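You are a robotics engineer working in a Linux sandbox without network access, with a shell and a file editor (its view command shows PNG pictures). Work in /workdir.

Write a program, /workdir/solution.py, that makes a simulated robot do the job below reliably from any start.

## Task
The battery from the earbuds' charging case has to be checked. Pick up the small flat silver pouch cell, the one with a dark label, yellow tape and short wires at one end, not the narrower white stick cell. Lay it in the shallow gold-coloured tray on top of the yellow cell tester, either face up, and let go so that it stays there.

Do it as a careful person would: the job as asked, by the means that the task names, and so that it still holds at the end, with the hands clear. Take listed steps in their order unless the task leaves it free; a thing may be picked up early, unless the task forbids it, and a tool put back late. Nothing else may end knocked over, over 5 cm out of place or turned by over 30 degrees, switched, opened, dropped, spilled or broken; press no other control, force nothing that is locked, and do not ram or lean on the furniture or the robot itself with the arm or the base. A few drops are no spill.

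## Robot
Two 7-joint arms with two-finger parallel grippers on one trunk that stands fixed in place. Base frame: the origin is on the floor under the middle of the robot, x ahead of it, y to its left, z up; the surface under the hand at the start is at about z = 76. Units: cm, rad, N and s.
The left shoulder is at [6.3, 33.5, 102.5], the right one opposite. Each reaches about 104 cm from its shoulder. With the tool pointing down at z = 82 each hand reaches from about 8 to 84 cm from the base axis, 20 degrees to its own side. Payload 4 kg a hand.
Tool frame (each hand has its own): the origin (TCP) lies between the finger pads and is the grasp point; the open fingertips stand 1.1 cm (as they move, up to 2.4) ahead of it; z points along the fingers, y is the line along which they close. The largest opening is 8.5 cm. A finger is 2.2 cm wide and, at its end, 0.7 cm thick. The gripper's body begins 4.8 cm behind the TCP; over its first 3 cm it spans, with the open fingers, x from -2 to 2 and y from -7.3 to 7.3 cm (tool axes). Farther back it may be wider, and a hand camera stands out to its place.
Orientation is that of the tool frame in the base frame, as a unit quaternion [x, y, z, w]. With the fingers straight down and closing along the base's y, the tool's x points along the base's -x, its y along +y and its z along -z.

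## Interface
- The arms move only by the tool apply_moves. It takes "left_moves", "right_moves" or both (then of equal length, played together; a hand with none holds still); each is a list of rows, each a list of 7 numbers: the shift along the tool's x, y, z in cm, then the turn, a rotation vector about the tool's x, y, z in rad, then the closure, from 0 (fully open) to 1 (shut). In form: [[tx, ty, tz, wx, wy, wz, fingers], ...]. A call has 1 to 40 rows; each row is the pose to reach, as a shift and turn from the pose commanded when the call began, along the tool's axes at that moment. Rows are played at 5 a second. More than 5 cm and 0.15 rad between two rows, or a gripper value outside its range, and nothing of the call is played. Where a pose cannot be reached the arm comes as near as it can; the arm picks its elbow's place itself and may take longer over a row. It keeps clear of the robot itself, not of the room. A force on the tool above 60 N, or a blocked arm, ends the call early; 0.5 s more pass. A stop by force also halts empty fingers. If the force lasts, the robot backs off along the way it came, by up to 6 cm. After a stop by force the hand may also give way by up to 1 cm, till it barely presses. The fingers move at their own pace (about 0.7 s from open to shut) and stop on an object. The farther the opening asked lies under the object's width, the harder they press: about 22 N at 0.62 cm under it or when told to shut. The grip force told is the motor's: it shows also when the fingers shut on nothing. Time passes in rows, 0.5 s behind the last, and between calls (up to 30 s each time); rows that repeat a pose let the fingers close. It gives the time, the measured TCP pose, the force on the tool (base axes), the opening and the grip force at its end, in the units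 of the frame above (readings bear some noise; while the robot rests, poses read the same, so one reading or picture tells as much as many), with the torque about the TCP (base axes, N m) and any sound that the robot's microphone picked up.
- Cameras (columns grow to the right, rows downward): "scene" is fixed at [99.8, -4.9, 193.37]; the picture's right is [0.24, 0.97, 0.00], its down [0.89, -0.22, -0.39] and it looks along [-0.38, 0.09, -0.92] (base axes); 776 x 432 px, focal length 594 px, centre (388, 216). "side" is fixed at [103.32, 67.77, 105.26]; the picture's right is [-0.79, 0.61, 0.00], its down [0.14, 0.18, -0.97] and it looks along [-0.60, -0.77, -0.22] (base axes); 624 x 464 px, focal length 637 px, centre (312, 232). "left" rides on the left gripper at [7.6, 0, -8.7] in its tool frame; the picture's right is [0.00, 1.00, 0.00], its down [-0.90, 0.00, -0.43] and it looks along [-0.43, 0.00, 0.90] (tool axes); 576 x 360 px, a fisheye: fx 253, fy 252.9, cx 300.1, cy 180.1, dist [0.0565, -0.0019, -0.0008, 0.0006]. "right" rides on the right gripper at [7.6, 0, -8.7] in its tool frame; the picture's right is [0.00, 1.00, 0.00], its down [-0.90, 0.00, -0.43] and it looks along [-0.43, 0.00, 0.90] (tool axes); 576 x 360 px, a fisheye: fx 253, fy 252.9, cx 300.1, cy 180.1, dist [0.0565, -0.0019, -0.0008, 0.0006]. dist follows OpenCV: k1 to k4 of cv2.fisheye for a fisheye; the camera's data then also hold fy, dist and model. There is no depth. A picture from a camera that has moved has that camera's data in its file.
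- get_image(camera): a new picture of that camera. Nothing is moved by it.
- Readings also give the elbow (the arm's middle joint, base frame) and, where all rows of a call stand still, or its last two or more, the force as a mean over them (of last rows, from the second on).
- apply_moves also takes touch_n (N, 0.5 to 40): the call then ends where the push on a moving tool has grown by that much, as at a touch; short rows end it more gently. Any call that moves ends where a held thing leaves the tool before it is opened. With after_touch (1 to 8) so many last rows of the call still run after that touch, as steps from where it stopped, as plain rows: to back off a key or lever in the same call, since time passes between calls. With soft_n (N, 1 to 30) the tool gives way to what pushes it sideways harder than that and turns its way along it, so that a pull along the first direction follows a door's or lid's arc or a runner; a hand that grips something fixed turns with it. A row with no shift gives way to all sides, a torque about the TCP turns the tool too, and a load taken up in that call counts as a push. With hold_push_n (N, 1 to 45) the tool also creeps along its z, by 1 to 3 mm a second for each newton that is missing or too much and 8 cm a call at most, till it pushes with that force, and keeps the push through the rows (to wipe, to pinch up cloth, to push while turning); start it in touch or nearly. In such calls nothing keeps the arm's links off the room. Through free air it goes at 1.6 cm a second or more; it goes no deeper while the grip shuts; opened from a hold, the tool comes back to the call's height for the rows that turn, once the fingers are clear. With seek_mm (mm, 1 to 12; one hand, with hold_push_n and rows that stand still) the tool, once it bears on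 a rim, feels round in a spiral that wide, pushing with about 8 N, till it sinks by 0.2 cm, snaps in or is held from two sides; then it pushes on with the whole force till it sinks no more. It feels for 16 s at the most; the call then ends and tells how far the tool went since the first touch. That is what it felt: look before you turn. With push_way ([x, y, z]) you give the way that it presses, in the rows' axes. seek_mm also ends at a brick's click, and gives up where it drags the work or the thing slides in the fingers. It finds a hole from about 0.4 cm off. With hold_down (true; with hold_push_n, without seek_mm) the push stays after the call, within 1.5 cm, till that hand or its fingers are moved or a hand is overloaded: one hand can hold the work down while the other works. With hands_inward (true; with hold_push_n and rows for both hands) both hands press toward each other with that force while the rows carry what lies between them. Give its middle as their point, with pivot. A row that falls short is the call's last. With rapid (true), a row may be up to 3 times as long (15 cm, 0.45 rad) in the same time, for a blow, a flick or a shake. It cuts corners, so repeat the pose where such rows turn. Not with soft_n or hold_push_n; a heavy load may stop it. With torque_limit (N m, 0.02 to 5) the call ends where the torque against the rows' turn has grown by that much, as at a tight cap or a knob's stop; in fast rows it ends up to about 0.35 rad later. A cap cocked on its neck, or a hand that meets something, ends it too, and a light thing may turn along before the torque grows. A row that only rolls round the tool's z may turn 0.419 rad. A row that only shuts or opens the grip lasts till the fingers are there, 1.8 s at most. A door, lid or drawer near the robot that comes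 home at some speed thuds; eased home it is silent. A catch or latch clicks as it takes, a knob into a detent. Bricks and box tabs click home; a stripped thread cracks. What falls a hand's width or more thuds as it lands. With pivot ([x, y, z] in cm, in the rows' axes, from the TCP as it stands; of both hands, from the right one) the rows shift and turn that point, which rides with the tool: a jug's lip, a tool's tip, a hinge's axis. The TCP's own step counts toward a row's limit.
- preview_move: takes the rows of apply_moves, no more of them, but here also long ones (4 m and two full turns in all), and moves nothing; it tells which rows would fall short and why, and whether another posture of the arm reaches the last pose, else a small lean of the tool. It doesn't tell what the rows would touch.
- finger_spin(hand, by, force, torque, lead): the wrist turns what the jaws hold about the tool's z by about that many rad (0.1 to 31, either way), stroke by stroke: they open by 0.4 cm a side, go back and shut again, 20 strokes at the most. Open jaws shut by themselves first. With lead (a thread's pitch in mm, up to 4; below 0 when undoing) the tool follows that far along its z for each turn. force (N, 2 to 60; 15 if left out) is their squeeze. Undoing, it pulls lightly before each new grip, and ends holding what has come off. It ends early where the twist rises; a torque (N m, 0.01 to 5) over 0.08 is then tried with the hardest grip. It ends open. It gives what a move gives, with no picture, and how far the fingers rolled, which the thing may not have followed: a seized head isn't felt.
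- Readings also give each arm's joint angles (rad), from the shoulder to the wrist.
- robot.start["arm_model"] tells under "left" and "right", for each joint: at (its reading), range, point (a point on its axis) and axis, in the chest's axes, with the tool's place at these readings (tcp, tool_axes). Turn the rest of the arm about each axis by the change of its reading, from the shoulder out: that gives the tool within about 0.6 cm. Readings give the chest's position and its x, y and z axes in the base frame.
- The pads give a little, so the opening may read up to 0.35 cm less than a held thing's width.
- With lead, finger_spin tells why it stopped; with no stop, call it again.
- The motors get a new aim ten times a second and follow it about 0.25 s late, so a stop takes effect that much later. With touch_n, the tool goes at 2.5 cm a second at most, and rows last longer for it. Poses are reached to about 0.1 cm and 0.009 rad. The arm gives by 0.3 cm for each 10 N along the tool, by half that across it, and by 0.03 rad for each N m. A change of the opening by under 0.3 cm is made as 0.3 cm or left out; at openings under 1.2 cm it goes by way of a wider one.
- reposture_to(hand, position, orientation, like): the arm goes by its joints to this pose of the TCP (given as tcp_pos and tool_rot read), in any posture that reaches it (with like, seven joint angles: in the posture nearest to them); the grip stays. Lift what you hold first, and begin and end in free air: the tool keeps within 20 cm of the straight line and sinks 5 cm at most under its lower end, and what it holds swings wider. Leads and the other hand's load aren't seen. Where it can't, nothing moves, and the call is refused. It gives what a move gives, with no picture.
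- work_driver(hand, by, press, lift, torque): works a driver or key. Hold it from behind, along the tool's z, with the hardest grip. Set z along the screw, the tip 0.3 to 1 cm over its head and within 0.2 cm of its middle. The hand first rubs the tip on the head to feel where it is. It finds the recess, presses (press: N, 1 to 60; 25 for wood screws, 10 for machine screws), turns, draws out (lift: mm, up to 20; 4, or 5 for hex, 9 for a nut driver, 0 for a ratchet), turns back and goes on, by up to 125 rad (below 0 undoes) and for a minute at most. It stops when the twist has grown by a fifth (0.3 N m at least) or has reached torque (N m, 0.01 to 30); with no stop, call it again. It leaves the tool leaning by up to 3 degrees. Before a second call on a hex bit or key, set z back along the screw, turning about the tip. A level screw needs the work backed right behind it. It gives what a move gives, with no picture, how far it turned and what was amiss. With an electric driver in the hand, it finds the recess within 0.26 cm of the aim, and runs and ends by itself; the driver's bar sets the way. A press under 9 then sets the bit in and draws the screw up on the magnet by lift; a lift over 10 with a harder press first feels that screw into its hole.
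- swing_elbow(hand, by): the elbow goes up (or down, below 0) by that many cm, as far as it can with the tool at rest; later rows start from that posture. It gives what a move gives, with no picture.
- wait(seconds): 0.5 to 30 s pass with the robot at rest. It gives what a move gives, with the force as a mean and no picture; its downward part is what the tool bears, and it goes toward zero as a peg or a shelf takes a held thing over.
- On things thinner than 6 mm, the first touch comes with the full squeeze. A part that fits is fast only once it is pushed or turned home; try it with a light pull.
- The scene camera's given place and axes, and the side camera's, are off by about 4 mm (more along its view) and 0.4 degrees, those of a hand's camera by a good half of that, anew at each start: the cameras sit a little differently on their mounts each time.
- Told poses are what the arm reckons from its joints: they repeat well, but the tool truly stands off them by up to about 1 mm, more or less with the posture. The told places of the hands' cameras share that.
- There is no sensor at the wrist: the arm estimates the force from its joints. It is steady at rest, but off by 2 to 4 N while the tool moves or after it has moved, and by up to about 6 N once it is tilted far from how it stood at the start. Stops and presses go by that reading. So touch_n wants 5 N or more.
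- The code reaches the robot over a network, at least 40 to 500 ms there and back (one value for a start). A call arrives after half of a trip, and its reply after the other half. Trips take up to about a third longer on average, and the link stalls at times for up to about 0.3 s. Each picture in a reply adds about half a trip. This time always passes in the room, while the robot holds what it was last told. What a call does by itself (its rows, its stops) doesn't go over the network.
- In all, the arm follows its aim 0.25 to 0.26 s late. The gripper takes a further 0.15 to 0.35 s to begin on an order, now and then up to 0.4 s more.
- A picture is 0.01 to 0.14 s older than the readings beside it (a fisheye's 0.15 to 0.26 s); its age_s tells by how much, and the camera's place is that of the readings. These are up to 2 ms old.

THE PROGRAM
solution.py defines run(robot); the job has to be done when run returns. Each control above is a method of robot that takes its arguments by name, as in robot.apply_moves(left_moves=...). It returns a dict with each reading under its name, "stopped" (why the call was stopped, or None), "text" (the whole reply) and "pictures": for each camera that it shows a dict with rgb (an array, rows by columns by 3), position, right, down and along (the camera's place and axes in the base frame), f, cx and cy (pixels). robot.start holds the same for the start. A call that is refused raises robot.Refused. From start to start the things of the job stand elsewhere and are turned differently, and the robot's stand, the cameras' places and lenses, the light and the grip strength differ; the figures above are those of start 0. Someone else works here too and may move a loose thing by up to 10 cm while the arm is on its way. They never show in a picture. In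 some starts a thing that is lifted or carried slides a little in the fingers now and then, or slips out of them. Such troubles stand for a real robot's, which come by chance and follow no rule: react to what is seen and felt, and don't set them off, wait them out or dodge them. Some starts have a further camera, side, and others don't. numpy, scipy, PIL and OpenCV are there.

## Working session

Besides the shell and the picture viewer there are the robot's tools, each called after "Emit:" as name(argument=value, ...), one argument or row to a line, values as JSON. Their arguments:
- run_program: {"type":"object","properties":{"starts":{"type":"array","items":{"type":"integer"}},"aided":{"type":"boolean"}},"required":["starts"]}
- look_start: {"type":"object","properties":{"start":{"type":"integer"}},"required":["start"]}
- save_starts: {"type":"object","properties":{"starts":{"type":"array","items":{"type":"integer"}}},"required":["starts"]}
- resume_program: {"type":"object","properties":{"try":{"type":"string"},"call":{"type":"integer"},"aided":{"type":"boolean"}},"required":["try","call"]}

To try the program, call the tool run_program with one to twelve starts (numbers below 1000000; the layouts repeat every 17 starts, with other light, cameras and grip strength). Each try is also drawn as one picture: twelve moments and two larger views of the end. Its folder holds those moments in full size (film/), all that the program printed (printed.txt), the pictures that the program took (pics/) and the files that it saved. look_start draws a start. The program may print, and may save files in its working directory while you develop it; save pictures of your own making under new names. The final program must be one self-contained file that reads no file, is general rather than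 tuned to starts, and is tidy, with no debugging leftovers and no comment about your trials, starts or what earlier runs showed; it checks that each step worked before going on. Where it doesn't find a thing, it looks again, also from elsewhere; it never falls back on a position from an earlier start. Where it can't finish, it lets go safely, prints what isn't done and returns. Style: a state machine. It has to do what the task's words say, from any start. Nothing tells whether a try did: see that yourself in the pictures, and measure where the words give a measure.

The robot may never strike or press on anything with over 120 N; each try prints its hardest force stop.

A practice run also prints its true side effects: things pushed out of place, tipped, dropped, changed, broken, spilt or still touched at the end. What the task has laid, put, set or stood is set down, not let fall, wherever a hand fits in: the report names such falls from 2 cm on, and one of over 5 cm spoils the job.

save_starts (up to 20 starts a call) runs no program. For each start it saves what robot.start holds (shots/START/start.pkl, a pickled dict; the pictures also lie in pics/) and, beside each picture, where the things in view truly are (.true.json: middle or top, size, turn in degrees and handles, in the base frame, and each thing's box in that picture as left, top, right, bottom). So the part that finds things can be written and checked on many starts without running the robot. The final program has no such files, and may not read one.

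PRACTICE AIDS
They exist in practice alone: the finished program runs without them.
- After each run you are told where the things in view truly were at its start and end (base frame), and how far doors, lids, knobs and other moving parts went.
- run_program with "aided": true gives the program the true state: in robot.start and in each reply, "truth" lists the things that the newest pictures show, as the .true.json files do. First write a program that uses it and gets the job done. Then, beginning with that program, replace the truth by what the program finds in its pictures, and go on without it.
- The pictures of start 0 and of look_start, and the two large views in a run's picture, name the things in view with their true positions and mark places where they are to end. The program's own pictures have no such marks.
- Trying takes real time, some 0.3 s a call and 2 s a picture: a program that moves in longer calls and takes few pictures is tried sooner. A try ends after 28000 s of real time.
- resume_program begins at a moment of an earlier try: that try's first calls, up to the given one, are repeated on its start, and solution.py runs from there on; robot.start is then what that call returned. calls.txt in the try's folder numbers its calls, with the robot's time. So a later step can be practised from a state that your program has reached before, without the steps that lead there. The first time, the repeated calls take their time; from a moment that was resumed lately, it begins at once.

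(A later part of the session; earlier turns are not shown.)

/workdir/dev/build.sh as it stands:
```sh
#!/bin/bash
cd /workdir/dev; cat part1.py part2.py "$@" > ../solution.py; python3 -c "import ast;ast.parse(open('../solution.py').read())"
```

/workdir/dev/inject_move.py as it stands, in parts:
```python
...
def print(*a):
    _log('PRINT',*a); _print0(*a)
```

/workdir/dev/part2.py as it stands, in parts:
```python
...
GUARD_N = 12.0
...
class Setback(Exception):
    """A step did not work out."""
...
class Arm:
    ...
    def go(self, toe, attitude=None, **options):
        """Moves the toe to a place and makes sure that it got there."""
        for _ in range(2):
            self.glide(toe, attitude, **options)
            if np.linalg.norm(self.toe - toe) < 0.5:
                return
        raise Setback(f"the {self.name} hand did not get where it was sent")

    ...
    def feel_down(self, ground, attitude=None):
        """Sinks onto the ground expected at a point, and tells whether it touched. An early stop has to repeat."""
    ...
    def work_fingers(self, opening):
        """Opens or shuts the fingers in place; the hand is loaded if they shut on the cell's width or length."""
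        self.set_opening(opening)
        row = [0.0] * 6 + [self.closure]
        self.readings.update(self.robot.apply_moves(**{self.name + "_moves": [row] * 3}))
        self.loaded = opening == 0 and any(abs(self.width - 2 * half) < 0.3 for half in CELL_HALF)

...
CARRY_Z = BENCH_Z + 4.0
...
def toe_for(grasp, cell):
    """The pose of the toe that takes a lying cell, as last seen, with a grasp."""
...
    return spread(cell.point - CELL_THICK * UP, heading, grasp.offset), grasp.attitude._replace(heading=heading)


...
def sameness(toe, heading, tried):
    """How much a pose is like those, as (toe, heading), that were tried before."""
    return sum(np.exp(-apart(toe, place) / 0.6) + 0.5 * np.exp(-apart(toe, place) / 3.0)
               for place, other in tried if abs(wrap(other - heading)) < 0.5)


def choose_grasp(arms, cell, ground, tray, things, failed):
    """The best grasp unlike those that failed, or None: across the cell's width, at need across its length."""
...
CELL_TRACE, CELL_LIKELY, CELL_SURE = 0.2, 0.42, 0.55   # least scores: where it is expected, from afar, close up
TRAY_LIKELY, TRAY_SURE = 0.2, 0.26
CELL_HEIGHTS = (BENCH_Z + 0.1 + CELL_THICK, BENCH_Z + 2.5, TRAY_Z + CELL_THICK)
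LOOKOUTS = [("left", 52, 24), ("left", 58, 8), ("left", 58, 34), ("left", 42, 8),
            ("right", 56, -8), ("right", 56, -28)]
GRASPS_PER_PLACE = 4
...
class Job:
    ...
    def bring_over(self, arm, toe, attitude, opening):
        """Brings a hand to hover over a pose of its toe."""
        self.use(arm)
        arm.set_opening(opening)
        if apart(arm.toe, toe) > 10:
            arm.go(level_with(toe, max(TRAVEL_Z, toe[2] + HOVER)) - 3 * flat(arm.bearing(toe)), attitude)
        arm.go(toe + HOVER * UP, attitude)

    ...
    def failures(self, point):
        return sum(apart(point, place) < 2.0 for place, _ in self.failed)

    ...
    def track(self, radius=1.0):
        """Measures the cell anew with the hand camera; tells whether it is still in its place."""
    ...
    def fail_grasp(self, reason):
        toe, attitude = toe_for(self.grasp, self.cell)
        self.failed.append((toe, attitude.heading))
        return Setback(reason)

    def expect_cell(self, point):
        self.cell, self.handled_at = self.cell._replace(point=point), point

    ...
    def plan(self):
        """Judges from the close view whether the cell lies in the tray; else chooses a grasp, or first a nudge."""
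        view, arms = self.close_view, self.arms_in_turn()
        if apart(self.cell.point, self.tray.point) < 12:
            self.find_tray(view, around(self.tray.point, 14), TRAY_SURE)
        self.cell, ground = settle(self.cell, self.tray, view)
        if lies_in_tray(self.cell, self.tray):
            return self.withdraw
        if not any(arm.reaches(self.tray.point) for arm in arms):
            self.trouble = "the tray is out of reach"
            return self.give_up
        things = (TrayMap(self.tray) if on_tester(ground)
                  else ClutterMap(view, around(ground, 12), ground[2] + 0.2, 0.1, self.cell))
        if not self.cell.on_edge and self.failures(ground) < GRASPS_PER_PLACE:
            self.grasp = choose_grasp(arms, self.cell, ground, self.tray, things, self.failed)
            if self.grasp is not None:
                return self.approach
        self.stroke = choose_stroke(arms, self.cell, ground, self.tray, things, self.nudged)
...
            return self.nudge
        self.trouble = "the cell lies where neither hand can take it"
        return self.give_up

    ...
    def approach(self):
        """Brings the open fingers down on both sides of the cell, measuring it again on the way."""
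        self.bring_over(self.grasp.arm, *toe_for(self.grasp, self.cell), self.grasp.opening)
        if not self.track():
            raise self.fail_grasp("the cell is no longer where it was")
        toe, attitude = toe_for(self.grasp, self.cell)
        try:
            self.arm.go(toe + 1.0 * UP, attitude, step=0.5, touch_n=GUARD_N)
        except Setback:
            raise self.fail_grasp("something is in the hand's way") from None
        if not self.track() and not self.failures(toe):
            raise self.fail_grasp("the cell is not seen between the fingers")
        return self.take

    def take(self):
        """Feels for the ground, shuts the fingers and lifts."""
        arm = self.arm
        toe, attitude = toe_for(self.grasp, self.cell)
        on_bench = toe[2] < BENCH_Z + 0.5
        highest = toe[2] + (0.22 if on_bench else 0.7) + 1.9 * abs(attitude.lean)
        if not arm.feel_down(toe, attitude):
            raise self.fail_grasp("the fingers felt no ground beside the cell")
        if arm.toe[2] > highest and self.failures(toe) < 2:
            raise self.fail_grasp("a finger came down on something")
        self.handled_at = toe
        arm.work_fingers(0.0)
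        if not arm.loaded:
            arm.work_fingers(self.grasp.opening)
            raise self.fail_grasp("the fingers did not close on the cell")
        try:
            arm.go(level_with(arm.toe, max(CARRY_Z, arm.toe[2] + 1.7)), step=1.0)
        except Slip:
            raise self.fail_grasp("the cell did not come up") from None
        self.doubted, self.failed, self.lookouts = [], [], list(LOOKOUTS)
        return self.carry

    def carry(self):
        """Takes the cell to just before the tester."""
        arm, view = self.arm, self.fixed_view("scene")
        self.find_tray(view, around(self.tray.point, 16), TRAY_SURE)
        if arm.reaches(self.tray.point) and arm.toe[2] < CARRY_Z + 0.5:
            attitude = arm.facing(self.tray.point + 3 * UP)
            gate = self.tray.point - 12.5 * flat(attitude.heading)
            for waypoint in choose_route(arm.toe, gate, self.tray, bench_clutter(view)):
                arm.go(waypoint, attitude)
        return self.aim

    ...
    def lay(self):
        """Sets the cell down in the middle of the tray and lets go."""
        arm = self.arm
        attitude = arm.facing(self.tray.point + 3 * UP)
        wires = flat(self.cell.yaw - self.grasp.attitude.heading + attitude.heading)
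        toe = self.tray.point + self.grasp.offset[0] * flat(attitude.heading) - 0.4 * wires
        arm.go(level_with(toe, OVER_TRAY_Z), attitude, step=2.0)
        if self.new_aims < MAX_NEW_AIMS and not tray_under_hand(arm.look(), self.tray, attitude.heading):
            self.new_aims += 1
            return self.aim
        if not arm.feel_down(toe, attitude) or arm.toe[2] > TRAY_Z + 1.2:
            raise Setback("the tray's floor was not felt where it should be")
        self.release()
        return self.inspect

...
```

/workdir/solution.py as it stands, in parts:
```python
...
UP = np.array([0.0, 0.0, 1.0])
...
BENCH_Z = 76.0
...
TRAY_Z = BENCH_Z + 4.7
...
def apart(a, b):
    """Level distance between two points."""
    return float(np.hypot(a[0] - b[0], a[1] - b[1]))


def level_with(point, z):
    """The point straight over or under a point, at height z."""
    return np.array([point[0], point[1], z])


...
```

```bash
cd /workdir/dev; sed -i 's/TRAY_LIKELY, TRAY_SURE = 0.2, 0.26/TRAY_LIKELY, TRAY_SURE = 0.22, 0.4/; s/self.find_tray(view, around(self.tray.point, 16), TRAY_SURE)/self.find_tray(view, around(self.tray.point, 16), TRAY_LIKELY)/' part2.py; ./build.sh; python3 -m pyflakes ../solution.py 2>&1 | head; awk 'length>120' ../solution.py; sed -n '/^# -* planning/,$p' ../solution.py | sed -n '1,330p'
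```

```text
python3.13: No module named pyflakes
# ---------------------------------------------------------------- planning

HOVER = 6.5         # height of the toe over the cell's ground before it sinks
CARRY_Z = BENCH_Z + 4.0
OVER_TRAY_Z = TRAY_Z + 1.7

Grasp = namedtuple("Grasp", "arm attitude offset opening")  # offset: of the toe from the cell, ahead and aside
Stroke = namedtuple("Stroke", "arm attitude start end")


def on_tester(point):
    return point[2] >= TRAY_Z


def settle(cell, tray, view):
    """Puts a sighting, whose height is only roughly known, on what it must rest on; gives it and that ground."""
    height = 2 * CELL_HALF[1] if cell.on_edge else CELL_THICK
    z = cell.point[2] - height
    if z > BENCH_Z + 2.3 and within(tray, np.add(TESTER_HALF, 0.5), cell.point):
        z = TRAY_Z
    elif z < BENCH_Z + 0.9:
        z = BENCH_Z + 0.1
    point = view.at_height(cell.point, z + height)
    return cell._replace(point=point), level_with(point, z)


def toe_for(grasp, cell):
    """The pose of the toe that takes a lying cell, as last seen, with a grasp."""
    heading = grasp.attitude.heading + wrap(4 * (cell.yaw - grasp.attitude.heading)) / 4
    return spread(cell.point - CELL_THICK * UP, heading, grasp.offset), grasp.attitude._replace(heading=heading)


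def meets_tester(toe, attitude, skin, tray):
    """Whether a hand that comes down on the bench would brush the tester."""
    if on_tester(toe) or apart(toe, tray.point) > 15:
        return False
    points = toe + skin @ tool_axes(attitude).T
    return bool(np.any(within(tray, TESTER_HALF, points) & (points[:, 2] < RIM_Z + 0.2)))


def easy_poses(arms, ground, tray, headings, tilts, leans):
    """The (arm, attitude, cost) with which a place is reached. The first arm is preferred, if it reaches the tray."""
    for rank, arm in enumerate(arms):
        bearing, arm_cost = arm.bearing(ground), 2 * rank + (0 if arm.reaches(tray.point) else 20)
        for heading, tilt, lean in product(headings, np.radians(tilts), leans):
            swing = wrap(heading - bearing)
            attitude = Attitude(bearing + swing, tilt, lean)
            if abs(swing) < 1.9 and min(arm.slack(ground + z * UP, attitude) for z in (0, HOVER)) > 1.2:
                yield arm, attitude, arm_cost + 0.3 * abs(swing) + 3 * abs(tilt - TILT) + 10 * abs(lean)


def cheapest(options):
    """Of (cost, choice) pairs, the best choice, or None."""
    return min(options, key=lambda option: option[0], default=(0, None))[1]


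def crowding(toe, heading, opening, things):
    """How much lies where the fingers come down; their ends slope, so the toe counts most."""
    share = 0.0
    for side in (-1, 1):
        aside = side * (opening + FINGER_THICK) / 2
        share += things.share(spread(toe, heading, lattice(0.6, 0.4, 0.1) + [0.3, aside]))
        share += things.share(spread(toe, heading, lattice(1.4, 0.7, 0.1) + [0.5, aside])) * 0.5
    return share


def sameness(toe, heading, tried):
    """How much a pose is like those, as (toe, heading), that were tried before."""
    return sum(np.exp(-apart(toe, place) / 0.6) + 0.5 * np.exp(-apart(toe, place) / 3.0)
               for place, other in tried if abs(wrap(other - heading)) < 0.5)


def choose_grasp(arms, cell, ground, tray, things, failed):
    """The best grasp unlike those that failed, or None: across the cell's width, at need across its length."""
    fits = [(0.8, 0.0), (0.8, 0.2), (0.8, -0.2), (0.55, 0.0), (0.55, 0.1), (0.55, -0.1)]  # play, aside
    options = []
    for span, turn, span_cost in ((2 * CELL_HALF[1], 0.0, 0.0), (2 * CELL_HALF[0], np.pi / 2, 5.0)):
        skin, headings = hand_skin(span + 0.8), (cell.yaw + turn, cell.yaw + turn + np.pi)
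        poses = easy_poses(arms, ground, tray, headings, (15, 25, 33), (0, 0.04, -0.04, 0.08, -0.08))
        for (arm, attitude, pose_cost), ahead, (play, aside) in product(poses, (-0.3, -0.7, 0.1, 0.5), fits):
            grasp = Grasp(arm, attitude, np.array([ahead, aside]), span + play)
            toe = spread(ground, attitude.heading, grasp.offset)
            if meets_tester(toe, attitude, skin, tray):
                continue
            cost = (span_cost + pose_cost + 0.4 * abs(ahead + 0.3) + 0.7 * abs(aside) - 0.5 * play
                    + 4 * crowding(toe, attitude.heading, grasp.opening, things)
                    + sameness(toe, attitude.heading, failed))
            options.append((cost, grasp))
    return cheapest(options)


def choose_stroke(arms, cell, ground, tray, things, tried):
    """The best sideways stroke of the shut fingers to tip a standing cell over or push a lying one free, or None."""
    lift, beyond = (0.8, 0.5) if cell.on_edge else (0.65 if on_tester(ground) else 0.1, 1.5)
    headings = cell.yaw + np.radians(np.arange(0, 360, 15))
    skin, options = hand_skin(0.0), []
    for arm, attitude, pose_cost in easy_poses(arms, ground, tray, headings, (10, 18, 25, 33), (0,)):
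        farthest_back = min(1.7, 0.3 / np.tan(attitude.tilt))
        for back, side in product((farthest_back, farthest_back / 2), (-1, 1)):
            path = spread(ground + lift * UP, attitude.heading,
                          np.array([[-back, side * aside] for aside in np.linspace(-2.6, beyond, 4)]))
            if any(meets_tester(toe, attitude, skin, tray) for toe in path):
                continue
            landing = spread(ground, attitude.heading, np.array([0.0, side * (beyond + 1.5)]))
            cost = (pose_cost + apart(landing, tray.point) * (1 if on_tester(ground) else -1)
                    + (8 * abs(np.sin(attitude.heading - cell.yaw)) if cell.on_edge else 0)
                    + 4 * sameness(path[0], attitude.heading, tried)
                    + 3 * things.share(spread(path[0], attitude.heading, lattice(1.2, 0.8, 0.2)))
                    + 8 * things.share(spread(landing, attitude.heading, lattice(1.4, 1.6, 0.2))))
            options.append((cost, Stroke(arm, attitude, path[0], path[-1])))
    return cheapest(options)


def bench_clutter(view):
    return ClutterMap(view, BENCH_WINDOW, BENCH_Z + 0.5, 0.25)


def choose_route(start, end, tray, things):
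    """Waypoints for carrying: low and over bare bench, where a cell that slips comes to no harm."""
    options = []
    for detour in np.arange(0.0, 21.0, 3.0):
        x = min(start[0], end[0]) - detour
        corners = np.array([start, [x, 0.8 * start[1] + 0.2 * end[1], 0], [x, 0.1 * start[1] + 0.9 * end[1], 0], end])
        corners[:, 2] = CARRY_Z
        cost, nearest = 0.0, np.inf
        for a, b in zip(corners, corners[1:]):
            length, heading = apart(a, b), np.arctan2(*(b - a)[1::-1])
            strip = spread((a + b) / 2, heading, lattice(length / 2, 3.5, 0.5))
            cost += length * (1 + 15 * things.share(strip))
            nearest = min(nearest, np.linalg.norm(local(tray.point, 0.0, strip), axis=-1).min())
        if nearest > np.hypot(*TESTER_HALF) + 1.0:
            options.append((cost, list(corners[1:])))
    return cheapest(options) or []


def bare_spot(things, near):
    """A clear place on the bench that both hands reach."""
    spots = spread(np.array([56.0, 0.0, BENCH_Z]), 0.0, lattice(9, 15, 3.0)).reshape(-1, 3)
    return min(spots, key=lambda spot: 300 * things.share(spread(spot, 0.0, lattice(5, 5, 0.5))) + apart(spot, near))


def lies_in_tray(cell, tray):
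    """Whether the cell lies on a face, with its corners and its wires over the tray's floor."""
    outline = spread(cell.point, cell.yaw, np.array([[-1, -1], [-1, 1], [1, -1], [1, 1], [2, 0]]) * CELL_HALF)
    return on_tester(cell.point) and not cell.on_edge and bool(within(tray, np.add(TRAY_HALF, -0.15), outline).all())


# ---------------------------------------------------------------- the job

CELL_TRACE, CELL_LIKELY, CELL_SURE = 0.2, 0.42, 0.55   # least scores: where it is expected, from afar, close up
TRAY_LIKELY, TRAY_SURE = 0.22, 0.4
CELL_HEIGHTS = (BENCH_Z + 0.1 + CELL_THICK, BENCH_Z + 2.5, TRAY_Z + CELL_THICK)
LOOKOUTS = [("left", 52, 24), ("left", 58, 8), ("left", 58, 34), ("left", 42, 8),
            ("right", 56, -8), ("right", 56, -28)]
GRASPS_PER_PLACE = 4
MAX_NUDGES = 6
MAX_NEW_AIMS = 2
MAX_STATES = 200


class Job:
    """The state machine: each state does its step, checks it and returns the next state."""

    def __init__(self, robot):
        self.robot = robot
        readings = dict(robot.start)
        self.arms = {name: Arm(robot, name, readings) for name in ("left", "right")}
        self.arm = None          # the arm at work; the other one is parked
        self.cell = self.tray = self.grasp = self.stroke = self.close_view = None
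        self.handled_at = None   # where the fingers last had the cell; near there it may stand on its edge
        self.lookouts = list(LOOKOUTS)
        self.doubted = []        # places where a close look showed no cell
        self.failed = []         # (toe, heading) of grasps that did not work
        self.nudged = []         # the same for the strokes that were made
        self.new_aims = 0
        self.trouble = "too many steps had to be repeated"

    def run(self):
        state = self.search
        for _ in range(MAX_STATES):
            try:
                state = state()
            except (Setback, self.robot.Refused) as setback:
                print("Setback:", setback)
                state = self.find_dropped if isinstance(setback, Slip) else self.recover
            if state is None:
                return
        self.give_up()

    def use(self, arm):
        """Makes an arm the one at work: the other one is parked, and this one has its camera on the far side."""
        if arm is self.arm:
            return
        for other in self.arms.values():
            if other is not arm:
                other.park()
        self.arm = arm
        ready = np.array([50.0, arm.side * 27.0, BENCH_Z + 20])
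        arm.rise()
        arm.set_opening(0.0)
        arm.go(ready)
        arm.go(ready, arm.facing(ready))
        arm.look()

    def bring_over(self, arm, toe, attitude, opening):
        """Brings a hand to hover over a pose of its toe."""
        self.use(arm)
        arm.set_opening(opening)
        if apart(arm.toe, toe) > 10:
            arm.go(level_with(toe, max(TRAVEL_Z, toe[2] + HOVER)) - 3 * flat(arm.bearing(toe)), attitude)
        arm.go(toe + HOVER * UP, attitude)

    def arms_in_turn(self):
        return sorted(self.arms.values(), key=lambda arm: arm is not self.arm)

    def fixed_view(self, camera):
        return View(self.robot.get_image(camera=camera)["pictures"][camera])

    def views(self):
        """New pictures, one camera after the other, the most telling first."""
        yield self.fixed_view("scene")
        yield self.arm.look()
        if "side" in self.robot.start["pictures"]:
            yield self.fixed_view("side")

    def doubts(self, point):
        return sum(apart(point, place) < 2.0 for place in self.doubted)

    def failures(self, point):
        return sum(apart(point, place) < 2.0 for place, _ in self.failed)

    def near_handled(self, point):
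        return self.handled_at is not None and apart(point, self.handled_at) < 5.0

    def sight_cell(self, view, window, heights):
        sightings = cell_sightings(view, window, heights)
        if self.handled_at is not None:
            sightings += edge_sightings(view, around(self.handled_at, 14), heights)
        return sightings

    def track(self, radius=1.0):
        """Measures the cell anew with the hand camera; tells whether it is still in its place."""
        last, view = self.cell, self.arm.look()
        for seen in cell_sightings(view, around(last.point, 3.5), [last.point[2]]) + [fit(view, CellFace, last, 0.07)]:
            if seen.score > CELL_TRACE and apart(seen.point, last.point) < radius \
                    and abs(wrap(seen.yaw - last.yaw)) < 0.2:
                if seen.score > CELL_LIKELY:
                    self.cell = seen._replace(point=level_with(seen.point, last.point[2]))
                return True
        return False

    def find_tray(self, view, window, least):
        sighting = tray_sighting(view, window)
        if sighting is None or sighting.score < least:
            return False
        self.tray = sighting
        return True

    def fail_grasp(self, reason):
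        toe, attitude = toe_for(self.grasp, self.cell)
        self.failed.append((toe, attitude.heading))
        return Setback(reason)

    def expect_cell(self, point):
        self.cell, self.handled_at = self.cell._replace(point=point), point

    def release(self):
        """Lets go of the cell, which stands on something, and lifts the fingers off it."""
        arm = self.arm
        self.expect_cell(arm.toe + CELL_THICK * UP)
        arm.work_fingers(arm.width + 1.0)
        arm.go(arm.toe + 3 * UP, step=1.0)

    def set_down(self):
        """Sets the cell down on bare bench."""
        arm = self.arm
        spot = bare_spot(bench_clutter(self.fixed_view("scene")), arm.toe)
        arm.rise(OVER_TRAY_Z)
        arm.go(level_with(spot, OVER_TRAY_Z), arm.facing(spot))
        arm.go(spot + 1.7 * UP, step=0.5, touch_n=GUARD_N)
        arm.feel_down(spot)
        self.release()

    # States.

    def search(self):
        """Takes a hand camera to the next lookout."""
        if not self.lookouts:
            return self.compare
        name, x, y = self.lookouts.pop(0)
        self.use(self.arms[name])
        lookout = np.array([x, y, BENCH_Z + 18])
        self.arm.rise()
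        self.arm.go(lookout, self.arm.facing(lookout))
        return self.survey

    def compare(self):
        """A fallen cell that is recognised from nowhere may stand on its end: finds what is new on the bench."""
        if self.handled_at is not None:
            view = self.fixed_view("scene")
            spot = new_spot(View(self.robot.start["pictures"]["scene"]), view, around(self.handled_at, 10))
            if spot is not None:
                self.cell, self.close_view = spot, view
                return self.plan
        self.trouble = "the tray was not found" if self.tray is None else "the cell was not found within reach"
        return self.give_up

    def survey(self):
        """Finds the tray and the cell roughly."""
        cells, tray_seen = [], False
        for view in self.views():
            tray_seen = tray_seen or self.find_tray(view, BENCH_WINDOW, TRAY_LIKELY)
            sightings = self.sight_cell(view, BENCH_WINDOW, CELL_HEIGHTS[:1])
            if self.tray is not None:
                sightings += cell_sightings(view, around(self.tray.point, 6), CELL_HEIGHTS[-1:])
            cells += [s for s in sightings if s.score > CELL_LIKELY and self.doubts(s.point) < 2
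                      and any(arm.reaches(s.point) for arm in self.arms.values())]
            if tray_seen and any(s.score > 0.65 for s in cells):
                break
        if not cells or self.tray is None:
            return self.search
        self.cell = max(cells, key=lambda s: s.score - 0.2 * self.doubts(s.point))
        return self.inspect

    def inspect(self):
        """Looks at the cell from above and makes sure of it."""
        place = self.cell.point
        self.use(next((arm for arm in self.arms_in_turn() if arm.reaches(place)), self.arm))
        arm = self.arm
        back = 5.0 + 3.0 * min(self.doubts(place), 1)
```

```bash
cd /workdir/dev; cp part2.py part2_v3.py; python3 - <<'E'
p=open('part2.py').read()
def rep(a,b):
    global p
    assert a in p, a
    p=p.replace(a,b)
i=p.index("    def fail_grasp("); j=p.index("    def expect_cell(")
p=p[:i]+p[j:]
rep('''    def failures(self, point):
        return sum(apart(point, place) < 2.0 for place, _ in self.failed)
''','''    def tries(self, point):
        return sum(apart(point, place) < 2.0 for place, _ in self.tried)
''')
rep("        self.failed = []         # (toe, heading) of grasps that did not work\n","        self.tried = []          # (toe, heading) of the grasps since the cell last moved\n")
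rep("# the same for the strokes that were made","# the same for all strokes")
rep("self.failures(ground) < GRASPS_PER_PLACE","self.tries(ground) < GRASPS_PER_PLACE")
rep("things, self.failed)","things, self.tried)")
rep("        self.failed = []\n","        self.tried = []\n")
rep("def choose_grasp(arms, cell, ground, tray, things, failed):","def choose_grasp(arms, cell, ground, tray, things, tried):")
rep("The best grasp unlike those that failed, or None","The best grasp unlike those tried, or None")
rep("sameness(toe, attitude.heading, failed)","sameness(toe, attitude.heading, tried)")
old=p[p.index("        self.bring_over(self.grasp.arm, *toe_for"):p.index("    def carry(self)")]
rep(old,'''        toe, attitude = toe_for(self.grasp, self.cell)
        self.tried.append((toe, attitude.heading))
        self.bring_over(self.grasp.arm, toe, attitude, self.grasp.opening)
        if not self.track():
            raise Setback("the cell is no longer where it was")
        toe, attitude = toe_for(self.grasp, self.cell)
        self.arm.go(toe + 1.0 * UP, attitude, step=0.5, touch_n=GUARD_N)
        if not self.track() and self.tries(toe) < 2:
            raise Setback("the cell is not seen between the fingers")
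        return self.take

    def take(self):
        """Feels for the ground, shuts the fingers and lifts."""
        arm = self.arm
        toe, attitude = toe_for(self.grasp, self.cell)
        on_bench = toe[2] < BENCH_Z + 0.5
        highest = toe[2] + (0.22 if on_bench else 0.7) + 1.9 * abs(attitude.lean)
        if not arm.feel_down(toe, attitude):
            raise Setback("the fingers felt no ground beside the cell")
        if arm.toe[2] > highest and self.tries(toe) < 3:
            raise Setback("a finger came down on something")
        self.handled_at = toe
        arm.work_fingers(0.0)
        if not arm.loaded:
            arm.work_fingers(self.grasp.opening)
            raise Setback("the fingers did not close on the cell")
        arm.go(level_with(arm.toe, max(CARRY_Z, arm.toe[2] + 1.7)), step=1.0)
        self.doubted, self.tried, self.lookouts = [], [], list(LOOKOUTS)
        return self.carry

''')
rep('''        if not arm.feel_down(toe, attitude) or arm.toe[2] > TRAY_Z + 1.2:''','''        if not arm.feel_down(toe, attitude):''')
rep('''"""A fallen cell that is recognised from nowhere may stand on its end: finds what is new on the bench."""''',
    '''"""Last resort for a fallen cell, which may stand on its end: finds what is new on the bench."""''')
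open('part2.py','w').write(p)
E
./build.sh; grep -n "failed\|fail_grasp\|failures" ../solution.py; sed -n '/    def inspect/,$p' ../solution.py; python3 - <<'E'
import ast,re
s=open('/workdir/solution.py').read(); t=ast.parse(s)
names=[n.name for n in ast.walk(t) if isinstance(n,(ast.FunctionDef,ast.ClassDef))]+[x.id for n in t.body if isinstance(n,ast.Assign) for g in n.targets for x in ast.walk(g) if isinstance(x,ast.Name)]+[a.asname or a.name for n in t.body if isinstance(n,(ast.Import,ast.ImportFrom)) for a in n.names]
print('unused',[n for n in names if len(re.findall(r'\b'+n+r'\b',s))<2])
E
```

```text
    def inspect(self):
        """Looks at the cell from above and makes sure of it."""
        place = self.cell.point
        self.use(next((arm for arm in self.arms_in_turn() if arm.reaches(place)), self.arm))
        arm = self.arm
        back = 5.0 + 3.0 * min(self.doubts(place), 1)
        lookout = level_with(place, max(TRAVEL_Z, place[2] + 9)) - back * flat(arm.bearing(place))
        attitude = arm.facing(lookout)
        if attitude is not None:
            arm.rise()
            arm.set_opening(0.0)
            arm.go(lookout, attitude)
            self.close_view = arm.look()
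            sightings = [s for s in self.sight_cell(self.close_view, around(place, 14), CELL_HEIGHTS)
                         if s.score > (CELL_LIKELY if self.near_handled(s.point) else CELL_SURE)]
            if sightings:
                self.cell = max(sightings, key=lambda s: s.score)
                return self.inspect if apart(self.cell.point, place) > 2.5 else self.plan
        self.doubted.append(place)
        return self.stand_back

    def stand_back(self):
        """Clears the view for a new survey."""
        arm = self.arm
        arm.rise()
        back = level_with(arm.toe, BENCH_Z + 18) - 14 * flat(arm.bearing(arm.toe))
        back[0] = max(back[0], 42.0)
        arm.go(back, arm.facing(back))
        return self.survey

    def plan(self):
        """Judges from the close view whether the cell lies in the tray; else chooses a grasp, or first a nudge."""
        view, arms = self.close_view, self.arms_in_turn()
        if apart(self.cell.point, self.tray.point) < 12:
            self.find_tray(view, around(self.tray.point, 14), TRAY_SURE)
        self.cell, ground = settle(self.cell, self.tray, view)
        if lies_in_tray(self.cell, self.tray):
            return self.withdraw
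        if not any(arm.reaches(self.tray.point) for arm in arms):
            self.trouble = "the tray is out of reach"
            return self.give_up
        things = (TrayMap(self.tray) if on_tester(ground)
                  else ClutterMap(view, around(ground, 12), ground[2] + 0.2, 0.1, self.cell))
        if not self.cell.on_edge and self.tries(ground) < GRASPS_PER_PLACE:
            self.grasp = choose_grasp(arms, self.cell, ground, self.tray, things, self.tried)
            if self.grasp is not None:
                return self.approach
        self.stroke = choose_stroke(arms, self.cell, ground, self.tray, things, self.nudged)
        if self.stroke is not None and len(self.nudged) < MAX_NUDGES:
            return self.nudge
        self.trouble = "the cell lies where neither hand can take it"
        return self.give_up

    def nudge(self):
        """Gently tips the cell over or pushes it to where it can be taken; the next look tells how that went."""
        arm, attitude, start, end = self.stroke
        self.nudged.append((start, attitude.heading))
        self.tried = []
        self.bring_over(arm, start, attitude, 0.0)
        arm.go(start, step=0.5, touch_n=GUARD_N)
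        arm.glide(end, step=0.3, touch_n=TOUCH_N)
        arm.go(arm.toe + 3 * UP, step=1.5)
        self.expect_cell(level_with(end, self.cell.point[2]))
        return self.inspect

    def approach(self):
        """Brings the open fingers down on both sides of the cell, measuring it again on the way."""
        toe, attitude = toe_for(self.grasp, self.cell)
        self.tried.append((toe, attitude.heading))
        self.bring_over(self.grasp.arm, toe, attitude, self.grasp.opening)
        if not self.track():
            raise Setback("the cell is no longer where it was")
        toe, attitude = toe_for(self.grasp, self.cell)
        self.arm.go(toe + 1.0 * UP, attitude, step=0.5, touch_n=GUARD_N)
        if not self.track() and self.tries(toe) < 2:
            raise Setback("the cell is not seen between the fingers")
        return self.take

    def take(self):
        """Feels for the ground, shuts the fingers and lifts."""
        arm = self.arm
        toe, attitude = toe_for(self.grasp, self.cell)
        on_bench = toe[2] < BENCH_Z + 0.5
        highest = toe[2] + (0.22 if on_bench else 0.7) + 1.9 * abs(attitude.lean)
        if not arm.feel_down(toe, attitude):
            raise Setback("the fingers felt no ground beside the cell")
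        if arm.toe[2] > highest and self.tries(toe) < 3:
            raise Setback("a finger came down on something")
        self.handled_at = toe
        arm.work_fingers(0.0)
        if not arm.loaded:
            arm.work_fingers(self.grasp.opening)
            raise Setback("the fingers did not close on the cell")
        arm.go(level_with(arm.toe, max(CARRY_Z, arm.toe[2] + 1.7)), step=1.0)
        self.doubted, self.tried, self.lookouts = [], [], list(LOOKOUTS)
        return self.carry

    def carry(self):
        """Takes the cell to just before the tester."""
        arm, view = self.arm, self.fixed_view("scene")
        self.find_tray(view, around(self.tray.point, 16), TRAY_LIKELY)
        if arm.reaches(self.tray.point) and arm.toe[2] < CARRY_Z + 0.5:
            attitude = arm.facing(self.tray.point + 3 * UP)
            gate = self.tray.point - 12.5 * flat(attitude.heading)
            for waypoint in choose_route(arm.toe, gate, self.tray, bench_clutter(view)):
                arm.go(waypoint, attitude)
        return self.aim

    def aim(self):
        """Measures the tray with the hand camera, from a place where the fingers don't hide it."""
        arm, expected = self.arm, self.tray.point
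        if not arm.reaches(expected):
            return self.hand_over
        attitude = arm.facing(expected + 3 * UP)
        for back, z in ((8.5, OVER_TRAY_Z), (9.0, OVER_TRAY_Z + 3), (11.0, OVER_TRAY_Z + 8)):
            arm.rise(z)
            arm.go(level_with(expected, z) - back * flat(attitude.heading), attitude)
            if self.find_tray(arm.look(), around(expected, 16), TRAY_SURE):
                return self.lay if apart(self.tray.point, expected) < 3 and arm.reaches(self.tray.point) else self.aim
        if any(self.find_tray(view, BENCH_WINDOW, TRAY_LIKELY) for view in self.views()):
            return self.aim
        self.trouble = "the tray was not found again"
        return self.give_up

    def hand_over(self):
        """Sets the cell down for the other hand, as this one doesn't reach the tray."""
        self.set_down()
        return self.inspect

    def lay(self):
        """Sets the cell down in the middle of the tray and lets go."""
        arm = self.arm
        attitude = arm.facing(self.tray.point + 3 * UP)
        wires = flat(self.cell.yaw - self.grasp.attitude.heading + attitude.heading)
        toe = self.tray.point + self.grasp.offset[0] * flat(attitude.heading) - 0.4 * wires
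        arm.go(level_with(toe, OVER_TRAY_Z), attitude, step=2.0)
        if self.new_aims < MAX_NEW_AIMS and not tray_under_hand(arm.look(), self.tray, attitude.heading):
            self.new_aims += 1
            return self.aim
        if not arm.feel_down(toe, attitude):
            raise Setback("the tray's floor was not felt where it should be")
        self.release()
        return self.inspect

    def withdraw(self):
        """Takes the hand well clear, and checks on the way that the cell has stayed."""
        arm = self.arm
        clear = arm.toe - 6 * flat(arm.bearing(arm.toe)) + 3 * UP
        arm.go(clear, arm.facing(clear))
        if not self.track(radius=1.5):
            return self.inspect
        clear = clear - 10 * flat(arm.bearing(clear)) + 4 * UP
        arm.go(clear, arm.facing(clear))
        print("Done: the pouch cell lies in the tester's tray.")
        return None

    def find_dropped(self):
        """After a slip, the cell is first looked for under the hand."""
        toe = self.arm.toe
        self.expect_cell(level_with(toe, CELL_HEIGHTS[-1 if within(self.tray, TESTER_HALF, toe) else 0]))
        return self.inspect

    def recover(self):
        """After any other setback: gets the hand free, and goes on from what it holds."""
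        arm = self.arm
        if arm is None or self.cell is None or self.tray is None:
            return self.search
        arm.glide(arm.toe + 1.5 * UP, step=1.5)
        return self.aim if arm.loaded else self.inspect

    def give_up(self):
        """Sets down what the hand holds, takes it clear and tells what is not done."""
        arm = self.arm
        try:
            if arm is not None and arm.loaded:
                self.set_down()
            if arm is not None:
                arm.rise()
        except (Setback, self.robot.Refused) as setback:
            print("Setback:", setback)
        print(f"Not done: the pouch cell was not seen lying in the tray, because {self.trouble}.")
        return None


def run(robot):
    Job(robot).run()
unused []
```

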